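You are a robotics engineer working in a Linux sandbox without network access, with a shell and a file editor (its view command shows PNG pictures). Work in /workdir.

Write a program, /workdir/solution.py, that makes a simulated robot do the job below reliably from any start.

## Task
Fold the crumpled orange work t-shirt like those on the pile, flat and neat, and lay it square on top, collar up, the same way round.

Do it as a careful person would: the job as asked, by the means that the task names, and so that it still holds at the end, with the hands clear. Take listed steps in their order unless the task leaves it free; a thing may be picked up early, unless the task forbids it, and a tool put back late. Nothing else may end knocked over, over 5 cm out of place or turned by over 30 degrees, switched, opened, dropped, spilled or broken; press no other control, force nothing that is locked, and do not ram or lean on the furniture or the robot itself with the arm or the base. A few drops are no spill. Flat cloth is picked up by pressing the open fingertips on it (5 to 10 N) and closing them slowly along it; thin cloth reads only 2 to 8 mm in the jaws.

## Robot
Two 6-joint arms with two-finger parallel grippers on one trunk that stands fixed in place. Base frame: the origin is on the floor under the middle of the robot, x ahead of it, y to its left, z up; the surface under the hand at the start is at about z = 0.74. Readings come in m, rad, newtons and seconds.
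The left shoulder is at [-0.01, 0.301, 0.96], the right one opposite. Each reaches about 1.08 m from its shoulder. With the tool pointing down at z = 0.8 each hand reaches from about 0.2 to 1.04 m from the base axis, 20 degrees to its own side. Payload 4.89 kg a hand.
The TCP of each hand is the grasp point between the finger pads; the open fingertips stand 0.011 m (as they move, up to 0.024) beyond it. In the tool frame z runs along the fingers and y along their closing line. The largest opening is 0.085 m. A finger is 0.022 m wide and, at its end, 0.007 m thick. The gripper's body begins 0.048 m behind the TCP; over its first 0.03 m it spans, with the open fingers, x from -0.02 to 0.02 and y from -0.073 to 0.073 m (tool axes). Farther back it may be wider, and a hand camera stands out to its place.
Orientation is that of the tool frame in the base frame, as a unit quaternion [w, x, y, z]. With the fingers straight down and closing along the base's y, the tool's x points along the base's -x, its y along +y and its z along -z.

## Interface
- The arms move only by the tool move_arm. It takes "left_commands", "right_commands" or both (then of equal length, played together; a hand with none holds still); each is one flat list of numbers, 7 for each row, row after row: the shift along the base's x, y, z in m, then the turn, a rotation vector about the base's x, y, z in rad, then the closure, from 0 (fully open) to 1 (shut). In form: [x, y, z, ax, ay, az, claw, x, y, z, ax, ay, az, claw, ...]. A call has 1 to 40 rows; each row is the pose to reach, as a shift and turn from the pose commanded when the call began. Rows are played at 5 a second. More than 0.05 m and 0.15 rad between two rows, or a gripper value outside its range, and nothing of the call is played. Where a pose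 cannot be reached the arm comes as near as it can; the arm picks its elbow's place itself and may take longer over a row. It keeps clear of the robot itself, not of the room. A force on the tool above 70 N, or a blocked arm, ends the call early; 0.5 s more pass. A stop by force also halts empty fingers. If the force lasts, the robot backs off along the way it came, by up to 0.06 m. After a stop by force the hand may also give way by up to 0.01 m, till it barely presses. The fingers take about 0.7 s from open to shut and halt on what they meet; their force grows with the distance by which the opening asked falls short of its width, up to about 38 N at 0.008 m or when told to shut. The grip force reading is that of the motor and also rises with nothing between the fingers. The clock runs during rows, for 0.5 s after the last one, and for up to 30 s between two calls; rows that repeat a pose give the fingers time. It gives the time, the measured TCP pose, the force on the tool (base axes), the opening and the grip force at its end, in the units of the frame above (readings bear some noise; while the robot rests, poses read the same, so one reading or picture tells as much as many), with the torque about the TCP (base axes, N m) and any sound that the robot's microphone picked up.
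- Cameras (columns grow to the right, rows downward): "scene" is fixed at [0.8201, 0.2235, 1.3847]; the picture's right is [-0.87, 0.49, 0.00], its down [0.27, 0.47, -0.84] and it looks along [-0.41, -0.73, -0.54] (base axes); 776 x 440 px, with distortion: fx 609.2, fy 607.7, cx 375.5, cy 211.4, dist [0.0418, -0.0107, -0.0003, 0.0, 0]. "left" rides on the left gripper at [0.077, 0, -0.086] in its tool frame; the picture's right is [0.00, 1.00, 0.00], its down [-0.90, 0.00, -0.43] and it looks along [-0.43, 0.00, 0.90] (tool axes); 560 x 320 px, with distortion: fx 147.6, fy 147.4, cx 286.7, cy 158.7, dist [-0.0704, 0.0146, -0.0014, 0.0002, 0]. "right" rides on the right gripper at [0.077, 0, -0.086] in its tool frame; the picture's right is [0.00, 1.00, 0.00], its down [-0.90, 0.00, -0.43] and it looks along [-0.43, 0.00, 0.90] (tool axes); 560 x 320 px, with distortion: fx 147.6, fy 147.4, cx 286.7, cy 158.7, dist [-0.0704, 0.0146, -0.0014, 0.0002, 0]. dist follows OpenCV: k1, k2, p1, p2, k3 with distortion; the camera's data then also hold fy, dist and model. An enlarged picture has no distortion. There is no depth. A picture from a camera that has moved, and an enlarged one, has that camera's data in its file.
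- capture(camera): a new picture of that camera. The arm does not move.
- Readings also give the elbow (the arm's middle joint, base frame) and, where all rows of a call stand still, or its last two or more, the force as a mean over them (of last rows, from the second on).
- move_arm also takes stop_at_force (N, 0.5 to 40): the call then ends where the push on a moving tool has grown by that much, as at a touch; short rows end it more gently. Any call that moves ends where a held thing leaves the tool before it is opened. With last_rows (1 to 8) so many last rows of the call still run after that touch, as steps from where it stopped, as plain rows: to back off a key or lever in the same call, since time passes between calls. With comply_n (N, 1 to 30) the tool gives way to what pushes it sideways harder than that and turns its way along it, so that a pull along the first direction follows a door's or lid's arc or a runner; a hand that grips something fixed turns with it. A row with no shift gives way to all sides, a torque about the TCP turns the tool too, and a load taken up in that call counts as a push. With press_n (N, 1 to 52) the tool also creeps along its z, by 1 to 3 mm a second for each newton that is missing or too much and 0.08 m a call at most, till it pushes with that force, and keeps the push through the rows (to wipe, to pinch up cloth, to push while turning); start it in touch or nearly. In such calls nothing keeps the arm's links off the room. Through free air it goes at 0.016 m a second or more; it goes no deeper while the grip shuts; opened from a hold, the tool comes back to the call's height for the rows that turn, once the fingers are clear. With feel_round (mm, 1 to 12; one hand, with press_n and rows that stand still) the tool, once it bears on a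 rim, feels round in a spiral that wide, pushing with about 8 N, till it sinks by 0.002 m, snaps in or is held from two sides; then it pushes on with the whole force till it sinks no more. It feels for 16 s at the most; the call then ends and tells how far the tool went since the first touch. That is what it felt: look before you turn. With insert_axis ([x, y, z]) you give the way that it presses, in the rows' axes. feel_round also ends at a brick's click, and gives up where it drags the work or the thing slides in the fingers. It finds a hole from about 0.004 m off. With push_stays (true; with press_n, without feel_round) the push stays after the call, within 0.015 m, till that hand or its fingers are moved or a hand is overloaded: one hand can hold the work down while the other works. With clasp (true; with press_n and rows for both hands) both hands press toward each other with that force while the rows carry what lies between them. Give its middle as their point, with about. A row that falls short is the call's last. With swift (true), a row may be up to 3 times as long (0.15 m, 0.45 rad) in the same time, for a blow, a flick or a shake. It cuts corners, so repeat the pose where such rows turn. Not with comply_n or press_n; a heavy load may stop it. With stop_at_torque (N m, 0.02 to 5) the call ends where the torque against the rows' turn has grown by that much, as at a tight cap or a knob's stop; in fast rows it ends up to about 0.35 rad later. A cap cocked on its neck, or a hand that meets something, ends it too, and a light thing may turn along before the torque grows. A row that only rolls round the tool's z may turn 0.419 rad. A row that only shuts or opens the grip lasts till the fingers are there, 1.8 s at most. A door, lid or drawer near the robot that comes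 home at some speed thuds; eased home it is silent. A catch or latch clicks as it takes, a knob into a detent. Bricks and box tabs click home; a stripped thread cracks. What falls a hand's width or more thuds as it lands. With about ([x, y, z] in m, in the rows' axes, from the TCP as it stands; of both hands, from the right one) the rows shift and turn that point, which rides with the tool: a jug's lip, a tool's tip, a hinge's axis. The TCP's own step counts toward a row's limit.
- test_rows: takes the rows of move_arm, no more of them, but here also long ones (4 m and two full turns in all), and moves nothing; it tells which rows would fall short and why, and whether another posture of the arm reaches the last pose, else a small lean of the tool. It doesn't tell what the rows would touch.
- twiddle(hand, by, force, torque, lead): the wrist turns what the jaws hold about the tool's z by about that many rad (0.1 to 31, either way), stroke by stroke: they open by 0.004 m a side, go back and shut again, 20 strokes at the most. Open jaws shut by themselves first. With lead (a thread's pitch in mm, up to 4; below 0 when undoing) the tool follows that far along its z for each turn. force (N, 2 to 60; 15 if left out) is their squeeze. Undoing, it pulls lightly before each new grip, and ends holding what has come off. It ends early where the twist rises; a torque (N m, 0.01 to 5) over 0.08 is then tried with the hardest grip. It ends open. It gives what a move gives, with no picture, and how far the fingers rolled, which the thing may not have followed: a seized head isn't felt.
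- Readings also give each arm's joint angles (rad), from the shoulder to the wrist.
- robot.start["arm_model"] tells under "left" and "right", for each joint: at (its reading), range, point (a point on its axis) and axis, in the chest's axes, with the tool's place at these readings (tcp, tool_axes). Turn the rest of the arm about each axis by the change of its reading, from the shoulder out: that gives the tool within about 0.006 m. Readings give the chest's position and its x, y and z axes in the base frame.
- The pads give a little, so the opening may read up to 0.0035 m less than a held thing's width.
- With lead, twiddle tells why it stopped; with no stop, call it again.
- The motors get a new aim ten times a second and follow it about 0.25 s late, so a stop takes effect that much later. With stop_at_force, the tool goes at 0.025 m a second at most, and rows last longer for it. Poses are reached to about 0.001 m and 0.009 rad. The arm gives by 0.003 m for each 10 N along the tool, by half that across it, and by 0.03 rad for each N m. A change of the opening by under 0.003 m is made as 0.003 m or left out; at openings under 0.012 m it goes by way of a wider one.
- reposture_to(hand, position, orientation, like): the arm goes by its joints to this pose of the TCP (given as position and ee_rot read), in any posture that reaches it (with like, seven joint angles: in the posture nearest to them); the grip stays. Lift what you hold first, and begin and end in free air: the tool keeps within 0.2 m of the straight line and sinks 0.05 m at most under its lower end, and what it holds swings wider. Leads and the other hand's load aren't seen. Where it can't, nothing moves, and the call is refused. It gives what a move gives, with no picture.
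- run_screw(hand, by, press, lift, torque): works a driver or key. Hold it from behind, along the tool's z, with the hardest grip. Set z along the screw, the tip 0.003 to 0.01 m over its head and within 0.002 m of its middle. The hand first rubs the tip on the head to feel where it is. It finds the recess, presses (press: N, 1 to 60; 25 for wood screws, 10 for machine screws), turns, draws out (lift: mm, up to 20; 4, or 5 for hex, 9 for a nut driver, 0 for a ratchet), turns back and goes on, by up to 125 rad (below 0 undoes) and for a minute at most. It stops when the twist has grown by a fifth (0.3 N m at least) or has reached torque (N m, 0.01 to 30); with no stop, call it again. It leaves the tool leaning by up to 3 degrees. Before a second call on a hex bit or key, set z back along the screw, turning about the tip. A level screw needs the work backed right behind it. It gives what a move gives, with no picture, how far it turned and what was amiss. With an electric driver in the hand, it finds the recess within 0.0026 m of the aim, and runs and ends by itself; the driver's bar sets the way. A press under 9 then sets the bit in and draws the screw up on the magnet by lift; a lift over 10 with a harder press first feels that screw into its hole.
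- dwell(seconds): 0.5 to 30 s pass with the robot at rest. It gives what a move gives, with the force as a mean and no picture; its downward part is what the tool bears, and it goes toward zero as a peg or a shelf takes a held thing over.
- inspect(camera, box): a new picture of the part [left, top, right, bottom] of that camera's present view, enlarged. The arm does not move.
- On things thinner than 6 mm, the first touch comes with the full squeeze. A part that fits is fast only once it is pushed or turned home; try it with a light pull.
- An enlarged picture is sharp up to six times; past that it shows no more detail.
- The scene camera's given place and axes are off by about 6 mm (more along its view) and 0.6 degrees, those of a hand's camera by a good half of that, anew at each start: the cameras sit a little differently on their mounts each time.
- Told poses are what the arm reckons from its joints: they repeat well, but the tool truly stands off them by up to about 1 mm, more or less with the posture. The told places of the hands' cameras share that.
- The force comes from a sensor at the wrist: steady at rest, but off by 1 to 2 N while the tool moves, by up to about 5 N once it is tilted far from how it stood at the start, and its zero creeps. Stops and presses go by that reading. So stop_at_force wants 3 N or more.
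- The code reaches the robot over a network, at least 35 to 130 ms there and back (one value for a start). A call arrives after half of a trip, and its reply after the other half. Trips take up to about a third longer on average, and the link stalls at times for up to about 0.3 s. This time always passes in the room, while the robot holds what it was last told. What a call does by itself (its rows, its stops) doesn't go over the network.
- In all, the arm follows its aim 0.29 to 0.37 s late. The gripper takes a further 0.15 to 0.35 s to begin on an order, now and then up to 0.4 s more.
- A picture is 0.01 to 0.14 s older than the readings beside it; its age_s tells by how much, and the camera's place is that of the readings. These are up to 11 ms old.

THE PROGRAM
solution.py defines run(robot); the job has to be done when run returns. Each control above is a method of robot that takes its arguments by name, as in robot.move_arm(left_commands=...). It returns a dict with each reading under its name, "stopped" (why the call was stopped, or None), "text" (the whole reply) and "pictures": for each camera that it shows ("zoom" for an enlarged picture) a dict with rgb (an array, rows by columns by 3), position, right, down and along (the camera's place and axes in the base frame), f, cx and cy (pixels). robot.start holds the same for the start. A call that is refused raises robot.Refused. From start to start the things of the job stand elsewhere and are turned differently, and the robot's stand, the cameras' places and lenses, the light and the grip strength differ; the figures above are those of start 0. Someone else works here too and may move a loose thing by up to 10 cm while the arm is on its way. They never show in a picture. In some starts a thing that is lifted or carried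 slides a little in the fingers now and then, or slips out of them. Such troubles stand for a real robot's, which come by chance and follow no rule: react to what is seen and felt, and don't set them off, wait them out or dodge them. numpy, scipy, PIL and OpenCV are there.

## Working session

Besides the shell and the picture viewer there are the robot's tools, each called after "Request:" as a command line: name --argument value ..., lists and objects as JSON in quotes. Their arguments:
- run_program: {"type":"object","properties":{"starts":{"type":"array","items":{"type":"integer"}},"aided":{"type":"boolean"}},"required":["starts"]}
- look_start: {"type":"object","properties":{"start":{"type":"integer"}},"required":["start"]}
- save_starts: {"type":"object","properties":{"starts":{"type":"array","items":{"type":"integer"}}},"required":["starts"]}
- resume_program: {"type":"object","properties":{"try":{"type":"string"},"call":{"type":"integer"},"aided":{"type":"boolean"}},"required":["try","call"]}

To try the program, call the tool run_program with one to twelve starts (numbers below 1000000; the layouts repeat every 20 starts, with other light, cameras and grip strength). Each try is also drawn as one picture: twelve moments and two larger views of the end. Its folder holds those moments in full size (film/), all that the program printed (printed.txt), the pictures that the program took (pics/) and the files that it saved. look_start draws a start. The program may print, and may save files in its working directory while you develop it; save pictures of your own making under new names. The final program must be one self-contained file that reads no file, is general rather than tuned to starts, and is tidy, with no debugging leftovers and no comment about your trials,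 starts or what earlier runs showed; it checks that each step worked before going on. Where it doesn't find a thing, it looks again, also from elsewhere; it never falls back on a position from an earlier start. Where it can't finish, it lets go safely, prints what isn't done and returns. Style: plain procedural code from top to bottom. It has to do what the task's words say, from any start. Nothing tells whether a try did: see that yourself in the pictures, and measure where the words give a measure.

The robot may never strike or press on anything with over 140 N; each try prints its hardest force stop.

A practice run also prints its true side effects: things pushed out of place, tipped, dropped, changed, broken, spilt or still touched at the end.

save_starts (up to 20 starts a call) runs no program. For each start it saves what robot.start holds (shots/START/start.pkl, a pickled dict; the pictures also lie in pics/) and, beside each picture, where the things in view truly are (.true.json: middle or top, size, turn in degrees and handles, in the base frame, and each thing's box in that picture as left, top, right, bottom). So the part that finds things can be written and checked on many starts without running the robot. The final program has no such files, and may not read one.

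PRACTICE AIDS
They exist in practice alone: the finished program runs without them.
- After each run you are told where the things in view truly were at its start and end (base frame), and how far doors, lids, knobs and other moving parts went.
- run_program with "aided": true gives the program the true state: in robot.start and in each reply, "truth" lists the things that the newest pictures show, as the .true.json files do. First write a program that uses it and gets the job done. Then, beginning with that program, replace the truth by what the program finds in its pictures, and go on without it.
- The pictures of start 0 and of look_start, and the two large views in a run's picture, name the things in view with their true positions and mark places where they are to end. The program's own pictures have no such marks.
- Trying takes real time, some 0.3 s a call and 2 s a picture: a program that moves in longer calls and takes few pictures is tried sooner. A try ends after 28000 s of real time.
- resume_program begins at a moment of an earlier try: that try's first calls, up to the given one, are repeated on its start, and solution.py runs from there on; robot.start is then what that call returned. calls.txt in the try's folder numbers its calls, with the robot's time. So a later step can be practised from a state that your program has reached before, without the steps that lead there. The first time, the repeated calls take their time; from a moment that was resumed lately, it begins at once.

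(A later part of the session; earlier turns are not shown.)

Request:
run_program --starts '[80,81,83,85,86,87,88,90,92,94,95,99]' --aided true

```text
start 80: the program ran to its end; ended at 753 s after 274 calls; force stops 2, the hardest at 74 N; side effects: none; picture: runs/022_start80/film.png
truly, at the start (base frame, m): orange work t-shirt middle [0.573, -0.493, 0.781], its own corners (two of the hem, then the upper outer ends) [[0.433, -0.467, 0.742], [0.571, -0.474, 0.741], [0.497, -0.58, 0.743], [0.494, -0.423, 0.741]], the middle of its top edge [0.713, -0.484, 0.749], 13% lying open
truly, at the end (base frame, m): orange work t-shirt middle [0.604, -0.934, 0.789], its own corners (two of the hem, then the upper outer ends) [[0.723, -0.907, 0.78], [0.731, -0.981, 0.787], [0.652, -0.9, 0.795], [0.656, -0.988, 0.78]], the middle of its top edge [0.791, -0.924, 0.781], 30% lying open
The shirt lies folded on the pile.

start 81: the program ran to its end; ended at 764 s after 282 calls; force stops 0; side effects: none; picture: runs/022_start81/film.png
truly, at the start (base frame, m): orange work t-shirt middle [0.497, 0.231, 0.781], its own corners (two of the hem, then the upper outer ends) [[0.357, 0.261, 0.742], [0.495, 0.249, 0.741], [0.419, 0.146, 0.743], [0.42, 0.303, 0.741]], the middle of its top edge [0.637, 0.236, 0.749], 13% lying open; folded orange t-shirt middle [0.57, -0.274, 0.769], turned -89.0 degrees; folded orange t-shirt middle [0.576, -0.282, 0.749], turned -91.0 degrees
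truly, at the end (base frame, m): orange work t-shirt middle [0.555, -0.272, 0.79], its own corners (two of the hem, then the upper outer ends) [[0.668, -0.237, 0.783], [0.681, -0.342, 0.791], [0.605, -0.229, 0.79], [0.623, -0.31, 0.78]], the middle of its top edge [0.724, -0.267, 0.785], 29% lying open
The shirt lies folded on the pile.

start 83: the program ran to its end; ended at 382 s after 140 calls; force stops 0; side effects: none; picture: runs/022_start83/film.png
truly, at the start (base frame, m): orange work t-shirt middle [0.454, -0.062, 0.781], its own corners (two of the hem, then the upper outer ends) [[0.33, 0.01, 0.742], [0.458, -0.044, 0.741], [0.353, -0.118, 0.743], [0.403, 0.03, 0.741]], the middle of its top edge [0.589, -0.101, 0.749], 13% lying open; folded orange t-shirt middle [0.47, -0.574, 0.769], turned -89.0 degrees; folded orange t-shirt middle [0.476, -0.582, 0.749], turned -91.0 degrees
truly, at the end (base frame, m): orange work t-shirt middle [0.457, -0.58, 0.789], its own corners (two of the hem, then the upper outer ends) [[0.58, -0.526, 0.781], [0.595, -0.613, 0.785], [0.508, -0.548, 0.785], [0.524, -0.614, 0.78]], the middle of its top edge [0.645, -0.577, 0.781], 31% lying open; folded orange t-shirt middle [0.473, -0.571, 0.769], turned -86.0 degrees; folded orange t-shirt middle [0.478, -0.568, 0.749], turned -88.0 degrees
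The shirt lies folded on the pile.

start 85: the program ran to its end; ended at 415 s after 149 calls; force stops 0; side effects: none; picture: runs/022_start85/film.png
truly, at the start (base frame, m): orange work t-shirt middle [0.405, 0.129, 0.781], its own corners (two of the hem, then the upper outer ends) [[0.263, 0.114, 0.742], [0.398, 0.146, 0.741], [0.357, 0.024, 0.743], [0.31, 0.174, 0.741]], the middle of its top edge [0.537, 0.178, 0.749], 13% lying open; folded orange t-shirt middle [0.47, -0.374, 0.769], turned -89.0 degrees; folded orange t-shirt middle [0.476, -0.382, 0.749], turned -91.0 degrees
truly, at the end (base frame, m): orange work t-shirt middle [0.459, -0.37, 0.79], its own corners (two of the hem, then the upper outer ends) [[0.592, -0.315, 0.784], [0.594, -0.43, 0.781], [0.512, -0.331, 0.794], [0.503, -0.369, 0.78]], the middle of its top edge [0.65, -0.363, 0.781], 31% lying open
The shirt lies folded on the pile.

start 86: the program ran to its end; ended at 342 s after 129 calls; force stops 0; side effects: none; picture: runs/022_start86/film.png
truly, at the start (base frame, m): orange work t-shirt middle [0.478, 0.052, 0.781], its own corners (two of the hem, then the upper outer ends) [[0.354, 0.123, 0.742], [0.482, 0.07, 0.741], [0.378, -0.005, 0.743], [0.426, 0.144, 0.741]], the middle of its top edge [0.613, 0.015, 0.749], 13% lying open; folded orange t-shirt middle [0.47, -0.474, 0.769], turned -89.0 degrees; folded orange t-shirt middle [0.476, -0.482, 0.749], turned -91.0 degrees
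truly, at the end (base frame, m): orange work t-shirt middle [0.492, -0.066, 0.775], its own corners (two of the hem, then the upper outer ends) [[0.566, -0.097, 0.786], [0.582, 0.059, 0.75], [0.551, 0.053, 0.741], [0.502, -0.023, 0.814]], the middle of its top edge [0.594, -0.145, 0.744], 15% lying open; folded orange t-shirt middle [0.473, -0.473, 0.769], turned -85.0 degrees; folded orange t-shirt middle [0.478, -0.468, 0.749], turned -87.0 degrees
The shirt lies folded on the pile.

start 87: the program crashed; ended at 661 s after 227 calls; force stops 0; side effects: work tee is still touched; picture: runs/022_start87/film.png
truly, at the start (base frame, m): orange work t-shirt middle [0.494, 0.105, 0.781], its own corners (two of the hem, then the upper outer ends) [[0.365, 0.167, 0.742], [0.497, 0.123, 0.741], [0.398, 0.041, 0.743], [0.436, 0.193, 0.741]], the middle of its top edge [0.632, 0.077, 0.749], 13% lying open; folded orange t-shirt middle [0.52, -0.424, 0.769], turned -89.0 degrees; folded orange t-shirt middle [0.526, -0.432, 0.749], turned -91.0 degrees
truly, at the end (base frame, m): orange work t-shirt middle [0.495, 0.114, 1.116], its own corners (two of the hem, then the upper outer ends) [[0.489, -0.205, 0.916], [0.503, -0.259, 1.331], [0.53, 0.284, 1.204], [0.467, 0.284, 0.788]], the middle of its top edge [0.495, 0.411, 1.146], 10% lying open
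Traceback (most recent call last):
  File "solution.py", line 1077, in run
    amiss = fold_shirt() if survey() else ["the pile was not found"]
            ~~~~~~~~~~^^
  File "solution.py", line 1063, in fold_shirt
    spread(fit, ring, sides[0])
    ~~~~~~^^^^^^^^^^^^^^^^^^^^^
  File "solution.py", line 863, in spread
    return lay(line, drop, x - drop - 0.02, x, y, taut)
  File "solution.py", line 611, in lay
    if not carry(line, between(here, first + [0, 0, 0.02, 0, 0], 2) + [first] * 3):
           ~~~~~^^^^^^^^^^^^^^^^^^^^^^^^^^^^^^^^^^^^^^^^^^^^^^^^^^^^^^^^^^^^^^^^^^
  File "solution.py", line 586, in carry
    go(ways, step)
    ~~^^^^^^^^^^^^
  File "solution.py", line 475, in go
    return play(route(goals, step), **options)
  File "solution.py", line 439, in play
    reply = S["last"] = S["robot"].move_arm(**commands(rows), **options)
                        ^^^^^^^^^^^^^^^^^^^
  File "solution.py", line 41, in __getattr__
    if S["calls"] > 900 or time.time() - S["t0"] > LIMIT: raise SystemError("watchdog")  # DEV
                                                          ^^^^^^^^^^^^^^^^^^^^^^^^^^^^^
SystemError: watchdog

start 88: the program ran to its end; ended at 423 s after 156 calls; force stops 0; side effects: none; picture: runs/022_start88/film.png
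truly, at the start (base frame, m): orange work t-shirt middle [0.718, 0.117, 0.781], its own corners (two of the hem, then the upper outer ends) [[0.581, 0.157, 0.742], [0.717, 0.136, 0.741], [0.634, 0.038, 0.743], [0.646, 0.194, 0.741]], the middle of its top edge [0.858, 0.112, 0.749], 13% lying open; folded orange t-shirt middle [0.67, -0.374, 0.769], turned -89.0 degrees; folded orange t-shirt middle [0.676, -0.382, 0.749], turned -91.0 degrees
truly, at the end (base frame, m): orange work t-shirt middle [0.627, 0.231, 0.752], its own corners (two of the hem, then the upper outer ends) [[0.849, 0.396, 0.744], [0.772, 0.411, 0.744], [0.725, 0.333, 0.741], [0.565, -0.028, 0.752]], the middle of its top edge [0.563, 0.036, 0.742], 52% lying open
The shirt lies folded on the pile.

start 90: the program ran to its end; ended at 369 s after 128 calls; force stops 0; side effects: none; picture: runs/022_start90/film.png
truly, at the start (base frame, m): orange work t-shirt middle [0.703, -0.022, 0.781], its own corners (two of the hem, then the upper outer ends) [[0.565, 0.015, 0.742], [0.702, -0.004, 0.741], [0.62, -0.103, 0.743], [0.63, 0.054, 0.741]], the middle of its top edge [0.843, -0.024, 0.749], 13% lying open; folded orange t-shirt middle [0.77, -0.474, 0.769], turned -89.0 degrees; folded orange t-shirt middle [0.776, -0.482, 0.749], turned -91.0 degrees
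truly, at the end (base frame, m): orange work t-shirt middle [0.746, -0.48, 0.79], its own corners (two of the hem, then the upper outer ends) [[0.852, -0.458, 0.783], [0.886, -0.553, 0.79], [0.8, -0.442, 0.793], [0.793, -0.524, 0.78]], the middle of its top edge [0.934, -0.469, 0.781], 31% lying open
The shirt lies folded on the pile.

start 92: the program ran to its end; ended at 564 s after 187 calls; force stops 0; side effects: none; picture: runs/022_start92/film.png
truly, at the start (base frame, m): orange work t-shirt middle [0.558, -0.267, 0.781], its own corners (two of the hem, then the upper outer ends) [[0.417, -0.244, 0.742], [0.556, -0.249, 0.741], [0.485, -0.356, 0.743], [0.478, -0.199, 0.741]], the middle of its top edge [0.698, -0.255, 0.749], 13% lying open; folded orange t-shirt middle [0.57, -0.674, 0.769], turned -89.0 degrees; folded orange t-shirt middle [0.576, -0.682, 0.749], turned -91.0 degrees
truly, at the end (base frame, m): orange work t-shirt middle [0.549, -0.685, 0.789], its own corners (two of the hem, then the upper outer ends) [[0.672, -0.658, 0.781], [0.686, -0.766, 0.785], [0.601, -0.656, 0.792], [0.611, -0.731, 0.78]], the middle of its top edge [0.735, -0.688, 0.781], 30% lying open; folded orange t-shirt middle [0.574, -0.676, 0.769], turned -87.0 degrees; folded orange t-shirt middle [0.579, -0.674, 0.749], turned -89.0 degrees
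The shirt lies folded on the pile.

start 94: the program ran to its end; ended at 367 s after 142 calls; force stops 0; side effects: none; picture: runs/022_start94/film.png
truly, at the start (base frame, m): orange work t-shirt middle [0.548, 0.072, 0.781], its own corners (two of the hem, then the upper outer ends) [[0.406, 0.087, 0.742], [0.545, 0.09, 0.741], [0.48, -0.021, 0.743], [0.465, 0.135, 0.741]], the middle of its top edge [0.687, 0.092, 0.749], 13% lying open; folded orange t-shirt middle [0.62, -0.424, 0.769], turned -89.0 degrees; folded orange t-shirt middle [0.626, -0.432, 0.749], turned -91.0 degrees
truly, at the end (base frame, m): orange work t-shirt middle [0.508, -0.017, 0.773], its own corners (two of the hem, then the upper outer ends) [[0.576, -0.026, 0.787], [0.585, 0.048, 0.741], [0.578, 0.111, 0.746], [0.518, 0.039, 0.823]], the middle of its top edge [0.602, -0.094, 0.748], 15% lying open
The shirt lies folded on the pile.

start 95: the program crashed; ended at 686 s after 242 calls; force stops 0; side effects: work tee is still touched; picture: runs/022_start95/film.png
truly, at the start (base frame, m): orange work t-shirt middle [0.619, -0.033, 0.781], its own corners (two of the hem, then the upper outer ends) [[0.476, -0.029, 0.742], [0.614, -0.015, 0.741], [0.557, -0.131, 0.743], [0.53, 0.024, 0.741]], the middle of its top edge [0.756, -0.003, 0.749], 13% lying open; folded orange t-shirt middle [0.67, -0.474, 0.769], turned -89.0 degrees; folded orange t-shirt middle [0.676, -0.482, 0.749], turned -91.0 degrees
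truly, at the end (base frame, m): orange work t-shirt middle [0.533, -0.511, 0.899], its own corners (two of the hem, then the upper outer ends) [[0.578, -0.536, 0.956], [0.619, -0.462, 0.789], [0.575, -0.32, 0.754], [0.555, -0.48, 0.898]], the middle of its top edge [0.631, -0.566, 0.962], 12% lying open; folded orange t-shirt middle [0.674, -0.473, 0.769], turned -85.0 degrees; folded orange t-shirt middle [0.679, -0.468, 0.749], turned -87.0 degrees
Traceback (most recent call last):
  File "solution.py", line 1077, in run
    amiss = fold_shirt() if survey() else ["the pile was not found"]
            ~~~~~~~~~~^^
  File "solution.py", line 1061, in fold_shirt
    unravels = int(take_off_pile())
                   ~~~~~~~~~~~~~^^
  File "solution.py", line 1033, in take_off_pile
    unravel(held, 2)
    ~~~~~~~^^^^^^^^^
  File "solution.py", line 805, in unravel
    held = None if about is None else take_tail(OTHER[h], about)
                                      ~~~~~~~~~^^^^^^^^^^^^^^^^^
  File "solution.py", line 785, in take_tail
    pic = look(h, about[0] - 0.24, about[1] + SIDE[h] * 0.18, 1.26)
  File "solution.py", line 652, in look
    go(goals)
    ~~^^^^^^^
  File "solution.py", line 475, in go
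    return play(route(goals, step), **options)
  File "solution.py", line 439, in play
    reply = S["last"] = S["robot"].move_arm(**commands(rows), **options)
                        ^^^^^^^^^^^^^^^^^^^
  File "solution.py", line 41, in __getattr__
    if S["calls"] > 900 or time.time() - S["t0"] > LIMIT: raise SystemError("watchdog")  # DEV
                                                          ^^^^^^^^^^^^^^^^^^^^^^^^^^^^^
SystemError: watchdog

start 99: the program ran to its end; ended at 379 s after 129 calls; force stops 0; side effects: none; picture: runs/022_start99/film.png
truly, at the start (base frame, m): orange work t-shirt middle [0.764, -0.24, 0.781], its own corners (two of the hem, then the upper outer ends) [[0.622, -0.223, 0.742], [0.761, -0.222, 0.741], [0.695, -0.332, 0.743], [0.681, -0.176, 0.741]], the middle of its top edge [0.904, -0.222, 0.749], 13% lying open
truly, at the end (base frame, m): orange work t-shirt middle [0.699, -0.744, 0.788], its own corners (two of the hem, then the upper outer ends) [[0.818, -0.698, 0.78], [0.847, -0.802, 0.781], [0.747, -0.699, 0.794], [0.744, -0.761, 0.78]], the middle of its top edge [0.881, -0.745, 0.782], 31% lying open
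The shirt lies folded on the pile.
```

```bash
cd /workdir/dev; python3 lg.py 022_start | cut -c1-240; python3 pk.py 022 80,81,83,85,86,87,88,90,92,94,95,99
```

```text
== 022_start80
 #2 t7 th327 s0.53 A0.045 pr0 [] e0007 p(4.4,10.4) p(3.7,2.2) L0.72
 #5 t96 th327 s0.92 A0.178 pr1 [1] e0808 p(3.7,3.0) SPREAD !left hand 
 #6 t135 th1 s1.82 A0.305 pr1 [-1, 1] e9999 l0.635,0.625 w0.428 ? p(3.0,3.7)
   taut 0.428 0.047 from 0.367
     T[[-0.133,0.285],[0.16,0.299],[0.269,0.189],[-0.179,0.192],[-0.017,0.308]]
   H[0.372,0.205,-1.539]creases6.36length0.342rough0.001sides0.24-0.155drop0.026collar1.0[-0.005,0.139]print[-0.004,0.158]
 #8 t173 th274 s0.84 A0.131 pr1 [] e0108 p(4.1) p(2.2,1.9) p(3.0,1.9) L0.736
 #11 t271 th33 s0.68 A0.182 pr1 [1] e0891 p(2.2,4.1) SPREADs
 #12 t310 th6 s1.79 A0.293 pr0 [-1, 1] e9999 l0.615,0.610 w0.403 p(4.8,3.3) FLIP !left hand 
 #13 t347 th359 s1.94 A0.294 pr1 [-1, 1] e9999 l0.628,0.627 w0.396 ? p(3.7,3.0)
   taut 0.396 0.033 from 0.367
     T[[-0.145,0.289],[0.13,0.286],[0.262,0.192],[-0.152,0.203],[0.01,0.341]]
   H[0.378,0.158,-1.527]creases36.0length0.356rough0.001sides0.174-0.216drop0.028collar0.886[0.001,0.099]print[-0.058,0.169]
 #15 t392 th238 s0.83 A0.133 pr1 [] e1007 NOTREACHED
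 #16 t405 th238 s0.81 A0.133 pr1 [] e1006 NOTREACHED
 #17 t418 th239 s0.83 A0.133 pr1 [] e1006 p(4.8) p(4.4,4.4) p(5.2,4.1) L0.748
 #20 t522 th230 s1.89 A0.238 pr0 [-1] e9009 p(4.1,3.3) SPREAD
 #21 t557 th181 s1.97 A0.299 pr0 [1, -1] e9999 l0.634,0.623 w0.405 p(5.9,5.2) FLIPs
 #22 t594 th175 s2.00 A0.314 pr1 [1, -1] e9999 l0.623,0.638 w0.438 p(1.9,5.9)
   taut 0.438 0.037 from 0.367
     T[[-0.128,0.253],[0.185,0.271],[0.276,0.21],[-0.167,0.195],[-0.002,0.336]]
   H[0.373,0.189,-1.538]creases0.0length0.359rough0.001sides0.238-0.175drop0.031collar1.0[-0.001,0.152]print[-0.013,0.159]
     T[[-0.132,0.26],[0.182,0.268],[0.261,0.204],[-0.171,0.203],[-0.003,0.339]]
   H[0.373,0.191,-1.544]creases0.0length0.361rough0.001sides0.24-0.171drop0.034collar1.0[-0.001,0.154]print[-0.01,0.159] p(3.7,5.9) p(5.9,6.7) !left hand 
   PACKET 27 [0.623, -0.228, -1.537] creases 0.0 level [0.001, 0.006, 0.002, -0.005] min [-0.004, 0.004, -0.0, -0.004] far [0.005, 0.009, 0.01, -0.013] collar -0.009 0.15 print 31.96 [-0.005, -0.02]
     T[[-0.023,0.092],[0.051,0.099],[-0.032,0.021],[0.056,0.024],[-0.004,0.158]]0.811
   home [0.625, -0.928, -1.563] 0.006 0.022 0.007
   AMISS []
   [END] real 5179 call 274 clk 752.8 stop None 
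== 022_start81
 #2 t8 th319 s0.53 A0.045 pr0 [] e0006 p(8.7,4.4) p(3.6,2.9) L0.708
 #5 t95 th89 s0.79 A0.22 pr0 [1] e9990 ? ? p(3.2,5.5) SPREAD !right hand !right hand !right hand !right hand !right hand
 #6 t141 th194 s0.99 A0.25 pr0 [1] e7998 l0.511,0.556 w0.423 p(2.1,2.5) FLIPs
 #7 t173 th176 s1.69 A0.298 pr1 [1, -1] e9999 l0.590,0.587 w0.453 p(2.5,3.2) FLIPs
 #8 t206 th180 s2.06 A0.317 pr0 [1, -1] e9999 l0.605,0.630 w0.452 p(2.5,2.5) FLIPs
 #9 t241 th176 s1.92 A0.312 pr1 [1, -1] e9999 l0.613,0.618 w0.448 p(2.5,3.6) !right hand
   taut 0.448 0.027 from 0.44
     T[[-0.206,0.22],[0.195,0.269],[0.194,0.266],[-0.176,0.261],[-0.019,0.355]]
   H[0.405,0.208,-1.528]creases1.76length0.366rough0.001sides0.233-0.253drop0.039collar1.0[-0.005,0.138]print[0.028,0.18]
     T[[-0.203,0.232],[0.2,0.263],[0.199,0.26],[-0.171,0.271],[-0.01,0.359]]
   H[0.405,0.209,-1.527]creases2.16length0.367rough0.001sides0.234-0.253drop0.039collar1.0[-0.002,0.138]print[0.028,0.18]
     T[[-0.687,0.069],[-0.285,0.107],[-0.286,0.104],[-0.656,0.109],[-0.497,0.199]]0.781
   home [0.579, -0.279, -1.565] 0.012 -0.014 0.001
   AMISS ['it is not on the pile']
 #17 t312 th271 s1.13 A0.161 pr1 [] e1109 p(2.1) p(2.1,2.1) p(4.7,1.5) L0.754
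 #20 t414 th323 s0.95 A0.191 pr0 [1] e0807 p(2.9,3.2) SPREAD
 #21 t451 th357 s1.09 A0.149 pr0 [] e0909 p(4.0) p(4.0,4.0) p(3.6,4.7) L0.803
 #24 t556 th311 s1.72 A0.222 pr0 [1] e0909 p(4.7,4.0) SPREAD
 #25 t598 th360 s1.87 A0.296 pr0 [-1, 1] e9999 l0.629,0.605 w0.415 p(3.2,2.1) FLIPs
 #26 t636 th4 s2.11 A0.322 pr1 [-1, 1] e9999 l0.611,0.638 w0.449 p(3.2,3.2)
   taut 0.449 0.028 from 0.44
     T[[-0.227,0.292],[0.213,0.261],[0.253,0.247],[-0.257,0.224],[0.011,0.338]]
   H[0.394,0.206,-1.574]creases0.0length0.375rough0.001sides0.24-0.248drop0.034collar1.0[0.002,0.15]print[-0.005,0.171]
     T[[-0.235,0.306],[0.205,0.276],[0.245,0.262],[-0.265,0.238],[0.003,0.352]]
   H[0.394,0.205,-1.573]creases0.0length0.374rough0.0sides0.239-0.249drop0.034collar1.0[0.002,0.15]print[-0.005,0.171] p(4.7,3.2) p(5.5,8.0)
   PACKET 30 [0.577, -0.268, -1.543] creases 0.0 level [-0.002, 0.012, -0.001, -0.014] min [-0.007, 0.01, -0.003, -0.013] far [0.0, 0.015, 0.001, -0.011] collar -0.0 0.133 print 25.28 [0.01, -0.002]
     T[[-0.028,0.092],[0.077,0.102],[-0.038,0.029],[0.043,0.045],[0.003,0.147]]0.822
   home [0.579, -0.279, -1.565] 0.018 0.009 0.013
   AMISS []
   [END] real 5186 call 282 clk 763.9 stop None 
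== 022_start83
 #2 t9 th305 s0.58 A0.046 pr0 [] e0007 p(3.6,7.1) p(3.6,6.0) L0.681
 #5 t102 th316 s0.76 A0.191 pr1 [] e0908 p(3.2) p(3.2,4.3) L0.74
 #7 t167 th310 s1.79 A0.231 pr0 [1] e0909 p(3.2,4.1) SPREAD
 #8 t201 th358 s2.07 A0.323 pr0 [-1, 1] e9999 l0.646,0.652 w0.433 p(2.8,2.8) FLIPs
 #9 t234 th4 s2.19 A0.337 pr1 [-1, 1] e9999 l0.651,0.645 w0.450 p(2.8,4.1)
   taut 0.45 0.032 from 0.44
     T[[-0.22,0.287],[0.219,0.286],[0.33,0.228],[-0.236,0.239],[0.004,0.351]]
   H[0.401,0.135,-1.569]creases0.0length0.369rough0.001sides0.243-0.247drop0.034collar1.0[-0.003,0.154]print[-0.004,0.166]
     T[[-0.226,0.294],[0.213,0.293],[0.324,0.234],[-0.242,0.246],[-0.001,0.358]]
   H[0.401,0.135,-1.569]creases0.0length0.369rough0.001sides0.243-0.247drop0.034collar1.0[-0.003,0.156]print[-0.003,0.167] p(3.6,7.6) p(6.4,6.4) !left hand 
   PACKET 14 [0.467, -0.338, -1.521] creases 1.04 level [0.006, 0.006, 0.0, 0.007] min [0.002, 0.005, -0.002, 0.003] far [0.008, 0.012, 0.003, -0.005] collar 0.005 0.152 print 31.32 [-0.0, -0.013]
     T[[-0.045,0.109],[0.043,0.119],[-0.026,0.036],[0.04,0.049],[0.01,0.17]]0.81
   home [0.47, -0.574, -1.562] 0.018 0.02 0.01
   AMISS []
   [END] real 3141 call 140 clk 382.4 stop None 
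== 022_start85
 #2 t8 th238 s0.51 A0.043 pr0 [] e0006 p(12.7,3.6) p(2.8,3.2) L0.774
 #5 t97 th230 s1.79 A0.216 pr0 [-1] e9009 p(3.6,3.2) SPREAD
 #6 t133 th181 s1.89 A0.285 pr0 [1, -1] e9999 l0.604,0.623 w0.399 p(2.4,4.1) FLIPs
 #7 t169 th176 s2.11 A0.31 pr1 [1, -1] e9999 l0.624,0.613 w0.433 STOP:stopped in row 4 (right hand): the held  p(3.2,0.0)
 #8 t195 th175 s2.11 A0.306 pr1 [1, -1] e9999 l0.608,0.604 w0.441 p(2.8,2.4) FLIPs
 #9 t229 th176 s1.76 A0.303 pr0 [1, -1] e9999 l0.615,0.600 w0.438 p(2.4,3.2) FLIPs
 #10 t266 th177 s1.99 A0.308 pr1 [1, -1] e9999 l0.616,0.616 w0.429 p(5.2,2.8)
   taut 0.429 0.033 from 0.44
     T[[-0.208,0.296],[0.215,0.29],[0.208,0.235],[-0.198,0.246],[-0.02,0.351]]
   H[0.409,0.148,-1.539]creases2.92length0.359rough0.001sides0.232-0.24drop0.04collar1.0[-0.004,0.142]print[0.016,0.162]
     T[[-0.196,0.301],[0.226,0.282],[0.217,0.227],[-0.188,0.251],[-0.007,0.35]]
   H[0.409,0.148,-1.538]creases2.64length0.359rough0.001sides0.232-0.239drop0.04collar1.0[-0.002,0.144]print[0.017,0.163] p(3.6,3.6) p(6.4,6.4)
   PACKET 15 [0.474, -0.331, -1.527] creases 2.68 level [0.012, 0.007, -0.007, 0.008] min [0.008, -0.0, -0.011, 0.009] far [0.012, 0.008, -0.003, -0.002] collar 0.003 0.142 print 27.44 [0.018, -0.01]
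     T[[-0.051,0.117],[0.064,0.114],[-0.038,0.036],[-0.001,0.025],[-0.0,0.172]]0.814
   home [0.478, -0.374, -1.565] 0.022 0.013 0.003
   AMISS []
   [END] real 3307 call 149 clk 414.6 stop None 
== 022_start86
 #2 t9 th306 s0.52 A0.046 pr0 [] e0007 p(7.6,2.9) p(3.2,2.9) L0.651
 #5 t94 th163 s1.08 A0.192 pr0 [-1] e9084 p(2.9,3.2) SPREADs
 #6 t131 th174 s2.13 A0.321 pr1 [1, -1] e9999 l0.632,0.625 w0.438 p(2.9,2.2)
   taut 0.438 0.034 from 0.44
     T[[-0.218,0.263],[0.154,0.271],[0.242,0.215],[-0.258,0.222],[-0.009,0.349]]
   H[0.405,0.139,-1.536]creases0.0length0.372rough0.001sides0.236-0.246drop0.032collar1.0[-0.001,0.158]print[-0.004,0.165]
     T[[-0.213,0.273],[0.16,0.268],[0.246,0.209],[-0.254,0.234],[-0.001,0.352]]
   H[0.405,0.138,-1.534]creases0.0length0.372rough0.001sides0.235-0.245drop0.032collar1.0[-0.0,0.156]print[-0.006,0.166] p(5.0,4.7) p(6.8,7.9) !left hand 
   PACKET 11 [0.468, -0.338, -1.508] creases 0.0 level [0.002, 0.004, -0.002, -0.003] min [-0.003, 0.002, -0.006, -0.002] far [0.002, 0.008, 0.002, -0.011] collar -0.003 0.146 print 31.12 [0.002, -0.015]
     T[[-0.039,0.113],[0.076,0.113],[-0.04,0.028],[0.037,0.041],[0.002,0.165]]0.81
   home [0.474, -0.477, -1.557] 0.014 0.02 0.009
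   AMISS [] p(7.2) ? ?
   [END] real 2856 call 129 clk 341.9 stop None 
== 022_start87
 #2 t9 th307 s0.55 A0.045 pr0 [] e0007 p(8.2,3.1) p(3.5,3.1) L0.695
 #5 t100 th202 s0.95 A0.147 pr0 [] e1007 p(3.5) p(3.1,3.5) L0.683
 #7 t166 th92 s0.95 A0.23 pr0 [1, -1] e9990 ? p(3.9,2.0) FLIP
 #8 t210 th338 s0.98 A0.243 pr0 [] e4245 p(3.9) p(3.9,3.1) p(6.2,3.1) L0.739
 #11 t318 th230 s1.71 A0.209 pr1 [-1] e9009 p(3.5,3.1) SPREAD
 #12 t360 th181 s1.90 A0.29 pr1 [1, -1] e9999 l0.603,0.608 w0.416 p(3.5,3.5) FLIPs
 #13 t393 th171 s2.05 A0.309 pr0 [1, -1] e9999 l0.616,0.638 w0.415 p(3.1,2.7) FLIPs
 #14 t426 th172 s2.01 A0.31 pr1 [1, -1] e9999 l0.630,0.617 w0.432 p(3.9,1.6)
   taut 0.432 0.043 from 0.44
     T[[-0.203,0.307],[0.174,0.294],[0.216,0.27],[-0.198,0.234],[-0.033,0.348]]
   H[0.411,0.199,-1.531]creases13.76length0.353rough0.001sides0.247-0.219drop0.019collar0.8[-0.006,0.098]print[0.043,0.148]
 #16 t464 th272 s0.92 A0.159 pr1 [] e1109 p(2.3) p(2.3,4.3) p(3.9,3.5) L0.678
 #19 t573 th341 s0.91 A0.134 pr0 [] e0307 p(3.1) p(3.1,6.2) L0.74
 #21 t641 th312 s1.83 A0.231 pr1 [1] e0909 p(2.3,3.5) SPREAD
   [pinched] real 5189 call 226 clk 656.3 stop N
== 022_start88
 #2 t8 th210 s0.47 A0.048 pr0 [] e0007 p(11.2,3.5) p(2.4,3.3) L0.782
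 #5 t97 th228 s1.87 A0.23 pr0 [-1] e9009 p(3.5,2.4) SPREAD
 #6 t133 th181 s1.87 A0.304 pr0 [1, -1] e9999 l0.629,0.637 w0.433 p(4.4,3.3) FLIPs
 #7 t172 th177 s1.88 A0.315 pr1 [1, -1] e9999 l0.639,0.640 w0.447 p(4.0,2.9)
   taut 0.447 0.04 from 0.44
     T[[-0.228,0.307],[0.196,0.269],[0.255,0.251],[-0.277,0.242],[-0.003,0.354]]
   H[0.427,0.291,-1.551]creases0.0length0.367rough0.001sides0.244-0.243drop0.033collar1.0[-0.002,0.156]print[0.001,0.162]
     T[[-0.222,0.301],[0.201,0.254],[0.259,0.235],[-0.273,0.237],[0.004,0.343]]
   H[0.427,0.29,-1.547]creases0.0length0.367rough0.001sides0.243-0.244drop0.032collar1.0[-0.002,0.156]print[0.001,0.163] p(7.3,7.3) p(7.3,7.3)
   PACKET 12 [0.663, -0.19, -1.509] creases 0.16 level [0.005, 0.013, 0.011, -0.009] min [0.002, 0.011, 0.008, -0.009] far [0.006, 0.019, 0.016, -0.019] collar 0.01 0.148 print 31.4 [0.014, -0.03]
     T[[-0.064,0.12],[0.046,0.104],[-0.049,0.029],[0.028,0.03],[0.015,0.157]]0.808
   home [0.669, -0.38, -1.557] 0.014 0.035 0.023
   AMISS [] p(7.3) p(2.0,6.8) p(2.0,3.5) L0.441
   [END] real 3733 call 156 clk 422.6 stop None 
== 022_start90
 #2 t8 th321 s0.54 A0.046 pr0 [] e0007 p(5.6,8.8) p(3.2,6.4) L0.689
 #5 t103 th19 s0.72 A0.187 pr1 [1] e0663 p(3.2,2.8) SPREADs
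 #6 t136 th5 s1.82 A0.306 pr1 [-1, 1] e9999 l0.602,0.628 w0.452 p(2.8,2.4) FLIP
 #7 t172 th356 s1.78 A0.305 pr0 [-1, 1] e9999 l0.640,0.626 w0.423 p(2.8,2.4) FLIPs
 #8 t206 th2 s1.88 A0.317 pr1 [-1, 1] e9999 l0.631,0.638 w0.455 p(3.2,2.0)
   taut 0.455 0.037 from 0.375
     T[[-0.204,0.234],[0.183,0.237],[0.24,0.25],[-0.256,0.235],[0.0,0.342]]
   H[0.505,0.348,-1.569]creases0.0length0.366rough0.001sides0.242-0.246drop0.032collar1.0[-0.001,0.152]print[-0.003,0.164]
     T[[-0.204,0.241],[0.183,0.243],[0.24,0.256],[-0.256,0.242],[-0.0,0.348]]
   H[0.505,0.348,-1.568]creases0.04length0.366rough0.001sides0.243-0.245drop0.032collar1.0[-0.002,0.154]print[-0.003,0.164] p(6.4,4.0) p(8.8,4.8)
   PACKET 13 [0.763, -0.075, -1.527] creases 0.0 level [0.003, 0.004, 0.014, -0.012] min [-0.002, 0.001, 0.008, -0.012] far [0.004, 0.008, 0.02, -0.022] collar -0.003 0.15 print 28.68 [-0.002, -0.023]
     T[[-0.016,0.08],[0.083,0.106],[-0.034,0.028],[0.048,0.016],[0.001,0.158]]0.812
   home [0.769, -0.477, -1.559] 0.009 0.015 0.022
   AMISS []
   [END] real 3048 call 128 clk 369.1 stop None 
== 022_start92
 #2 t8 th326 s0.53 A0.045 pr0 [] e0007 p(3.3,9.7) p(3.3,6.8) L0.687
 #5 t103 th172 s0.72 A0.179 pr0 [] e4054 p(3.5) p(4.0,3.3) L0.735
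 #7 t175 th320 s1.40 A0.191 pr0 [1] e0809 p(3.3,3.3) SPREAD
 #8 t213 th356 s1.13 A0.173 pr1 [] e0909 p(3.3) p(3.3,3.3) p(5.5,3.3) L0.776
 #11 t318 th310 s1.72 A0.216 pr0 [1] e0909 p(3.3,4.0) SPREAD
 #12 t369 th359 s1.78 A0.284 pr0 [-1, 1] e9999 l0.616,0.583 w0.418 p(3.3,2.4) FLIPs
 #13 t401 th5 s2.14 A0.322 pr1 [-1, 1] e9999 l0.631,0.635 w0.447 p(2.9,3.5)
   taut 0.447 0.023 from 0.367
     T[[-0.228,0.284],[0.22,0.268],[0.241,0.237],[-0.248,0.208],[0.017,0.345]]
   H[0.326,0.143,-1.573]creases0.0length0.358rough0.001sides0.233-0.251drop0.03collar1.0[0.002,0.144]print[-0.013,0.158]
     T[[-0.241,0.276],[0.207,0.261],[0.228,0.23],[-0.261,0.2],[0.004,0.338]]
   H[0.326,0.145,-1.58]creases0.0length0.358rough0.001sides0.235-0.249drop0.032collar1.0[0.001,0.144]print[-0.012,0.158] p(3.5,3.3) p(7.9,3.5)
   PACKET 18 [0.565, -0.276, -1.529] creases 0.0 level [-0.002, 0.005, 0.007, -0.008] min [-0.005, -0.003, 0.004, -0.01] far [0.002, 0.01, 0.012, -0.018] collar 0.004 0.144 print 27.52 [-0.004, -0.018]
     T[[-0.025,0.098],[0.083,0.107],[-0.029,0.027],[0.047,0.035],[0.008,0.16]]0.812
   home [0.571, -0.679, -1.56] -0.002 0.022 0.018
   AMISS []
   [END] real 4253 call 187 clk 563.5 stop None 
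== 022_start94
 #2 t8 th325 s0.52 A0.045 pr0 [] e0006 p(10.5,4.0) p(1.9,3.1) L0.76
 #5 t96 th229 s1.59 A0.21 pr0 [-1] e9019 p(2.8,2.8) SPREAD
 #6 t131 th184 s1.90 A0.294 pr0 [1, -1] e9999 l0.615,0.622 w0.405 p(2.5,3.1) FLIPs
 #7 t164 th175 s1.94 A0.311 pr1 [1, -1] e9999 l0.620,0.630 w0.436 p(2.5,3.1)
   taut 0.436 0.033 from 0.44
     T[[-0.21,0.267],[0.231,0.277],[0.246,0.244],[-0.249,0.239],[-0.011,0.351]]
   H[0.408,0.246,-1.545]creases0.0length0.365rough0.001sides0.232-0.247drop0.032collar1.0[-0.004,0.152]print[-0.002,0.162]
     T[[-0.206,0.273],[0.235,0.271],[0.25,0.238],[-0.245,0.246],[-0.005,0.352]]
   H[0.407,0.248,-1.55]creases0.0length0.364rough0.001sides0.233-0.246drop0.033collar1.0[-0.003,0.15]print[-0.0,0.162] p(3.1,4.0) p(8.1,5.3)
   PACKET 12 [0.617, -0.226, -1.495] creases 0.32 level [0.005, 0.007, -0.003, -0.0] min [0.001, 0.005, -0.006, -0.002] far [0.006, 0.01, 0.002, -0.011] collar -0.003 0.146 print 31.28 [0.007, -0.017]
     T[[-0.034,0.115],[0.059,0.115],[-0.043,0.033],[0.036,0.029],[0.003,0.166]]0.81
   home [0.626, -0.426, -1.55] 0.015 0.029 0.014
   AMISS [] p(6.5) ? ?
   [END] real 3338 call 142 clk 367.1 stop None 
== 022_start95
 #2 t8 th330 s0.53 A0.045 pr0 [] e0006 p(3.6,9.6) p(3.6,4.8) L0.718
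 #5 t94 th23 s0.64 A0.174 pr1 [] e0373 p(3.6) p(3.6,3.6) L0.739
 #7 t169 th318 s1.52 A0.199 pr1 [1] e0909 p(4.0,4.8) SPREAD
 #8 t207 th357 s1.22 A0.181 pr1 [1] e0909 p(4.8,4.0) SPREAD
 #9 t244 th356 s1.20 A0.181 pr1 [1] e0909 p(4.8,3.6) SPREAD
 #10 t282 th356 s1.27 A0.187 pr1 [1] e0909 p(4.8,3.6) SPREAD
 #11 t320 th357 s1.75 A0.282 pr1 [-1, 1] e9999 l0.635,0.619 w0.389 p(4.0,4.8)
   taut 0.389 0.051 from 0.44
     T[[-0.197,0.272],[0.22,0.243],[0.181,0.219],[-0.238,0.257],[0.047,0.345]]
   H[0.416,0.202,-1.601]creases19.48length0.366rough0.002sides0.197-0.256drop0.032collar1.0[0.001,0.152]print[-0.0,0.161]
 #13 t363 th262 s1.22 A0.157 pr1 [] e3009 p(2.8) p(2.4,3.6) p(4.0,3.6) L0.752
 #16 t462 th314 s1.70 A0.207 pr1 [1] e0909 p(2.4,3.6) SPREAD
 #17 t495 th359 s1.79 A0.289 pr1 [-1, 1] e9999 l0.631,0.620 w0.400 p(3.6,6.0)
   taut 0.4 0.043 from 0.44
     T[[-0.194,0.272],[0.21,0.291],[0.191,0.242],[-0.249,0.232],[0.028,0.339]]
   H[0.411,0.214,-1.573]creases7.6length0.365rough0.001sides0.21-0.252drop0.03collar1.0[0.003,0.154]print[-0.003,0.158]
     T[[-0.22,0.276],[0.184,0.296],[0.165,0.247],[-0.275,0.236],[0.002,0.344]]
   H[0.412,0.213,-1.569]creases7.52length0.365rough0.001sides0.211-0.255drop0.03collar1.0[0.0,0.154]print[-0.003,0.158] p(3.6,7.2) p(4.4,7.2) p(6.8,7.6) !left hand 
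   PACKET 22 [0.662, -0.189, -1.515] creases 6.16 level [0.005, 0.015, 0.006, -0.015] min [-0.003, 0.006, 0.003, -0.015] far [0.008, 0.015, 0.014, -0.024] collar -0.008 0.13 print 26.68 [0.01, -0.028]
     T[[-0.012,0.078],[0.058,0.12],[0.132,0.063],[0.029,0.023],[0.007,0.155]]0.816
   home [0.668, -0.477, -1.559] 0.007 0.033 0.025
   AMISS ['its size is off'] p(7.2)
   [hung] real 5179 call 241 clk 680.9 stop None
== 022_start99
 #2 t8 th227 s0.47 A0.047 pr0 [] e0006 p(6.0,11.7) p(5.7,7.5) L0.7
 #5 t102 th328 s0.90 A0.19 pr1 [] e0119 p(3.1) p(7.5,2.9) L0.733
 #7 t170 th230 s1.74 A0.238 pr1 [-1] e9009 p(3.9,2.9) SPREAD
 #8 t216 th184 s1.81 A0.293 pr1 [1, -1] e9999 l0.632,0.625 w0.411 p(3.1,2.9)
   taut 0.411 0.039 from 0.371
     T[[-0.255,0.303],[0.204,0.289],[0.256,0.19],[-0.261,0.228],[-0.021,0.333]]
   H[0.459,0.314,-1.569]creases0.96length0.359rough0.001sides0.248-0.232drop0.03collar1.0[-0.002,0.154]print[0.005,0.156]
     T[[-0.234,0.305],[0.225,0.291],[0.277,0.192],[-0.24,0.23],[-0.0,0.335]]
   H[0.459,0.317,-1.575]creases0.84length0.359rough0.001sides0.25-0.23drop0.03collar1.0[0.001,0.152]print[0.007,0.156] p(4.7,4.7) p(6.8,7.3)
   PACKET 13 [0.714, -0.142, -1.521] creases 0.0 level [0.002, 0.015, 0.009, -0.016] min [0.001, 0.012, -0.001, -0.018] far [0.004, 0.017, 0.013, -0.024] collar 0.007 0.144 print 29.12 [0.021, -0.028]
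     T[[-0.039,0.093],[0.067,0.117],[-0.042,0.023],[0.02,0.016],[0.012,0.153]]0.81
   home [0.72, -0.733, -1.558] 0.007 0.039 0.014
   AMISS []
   [END] real 3363 call 129 clk 379.3 stop None 
```

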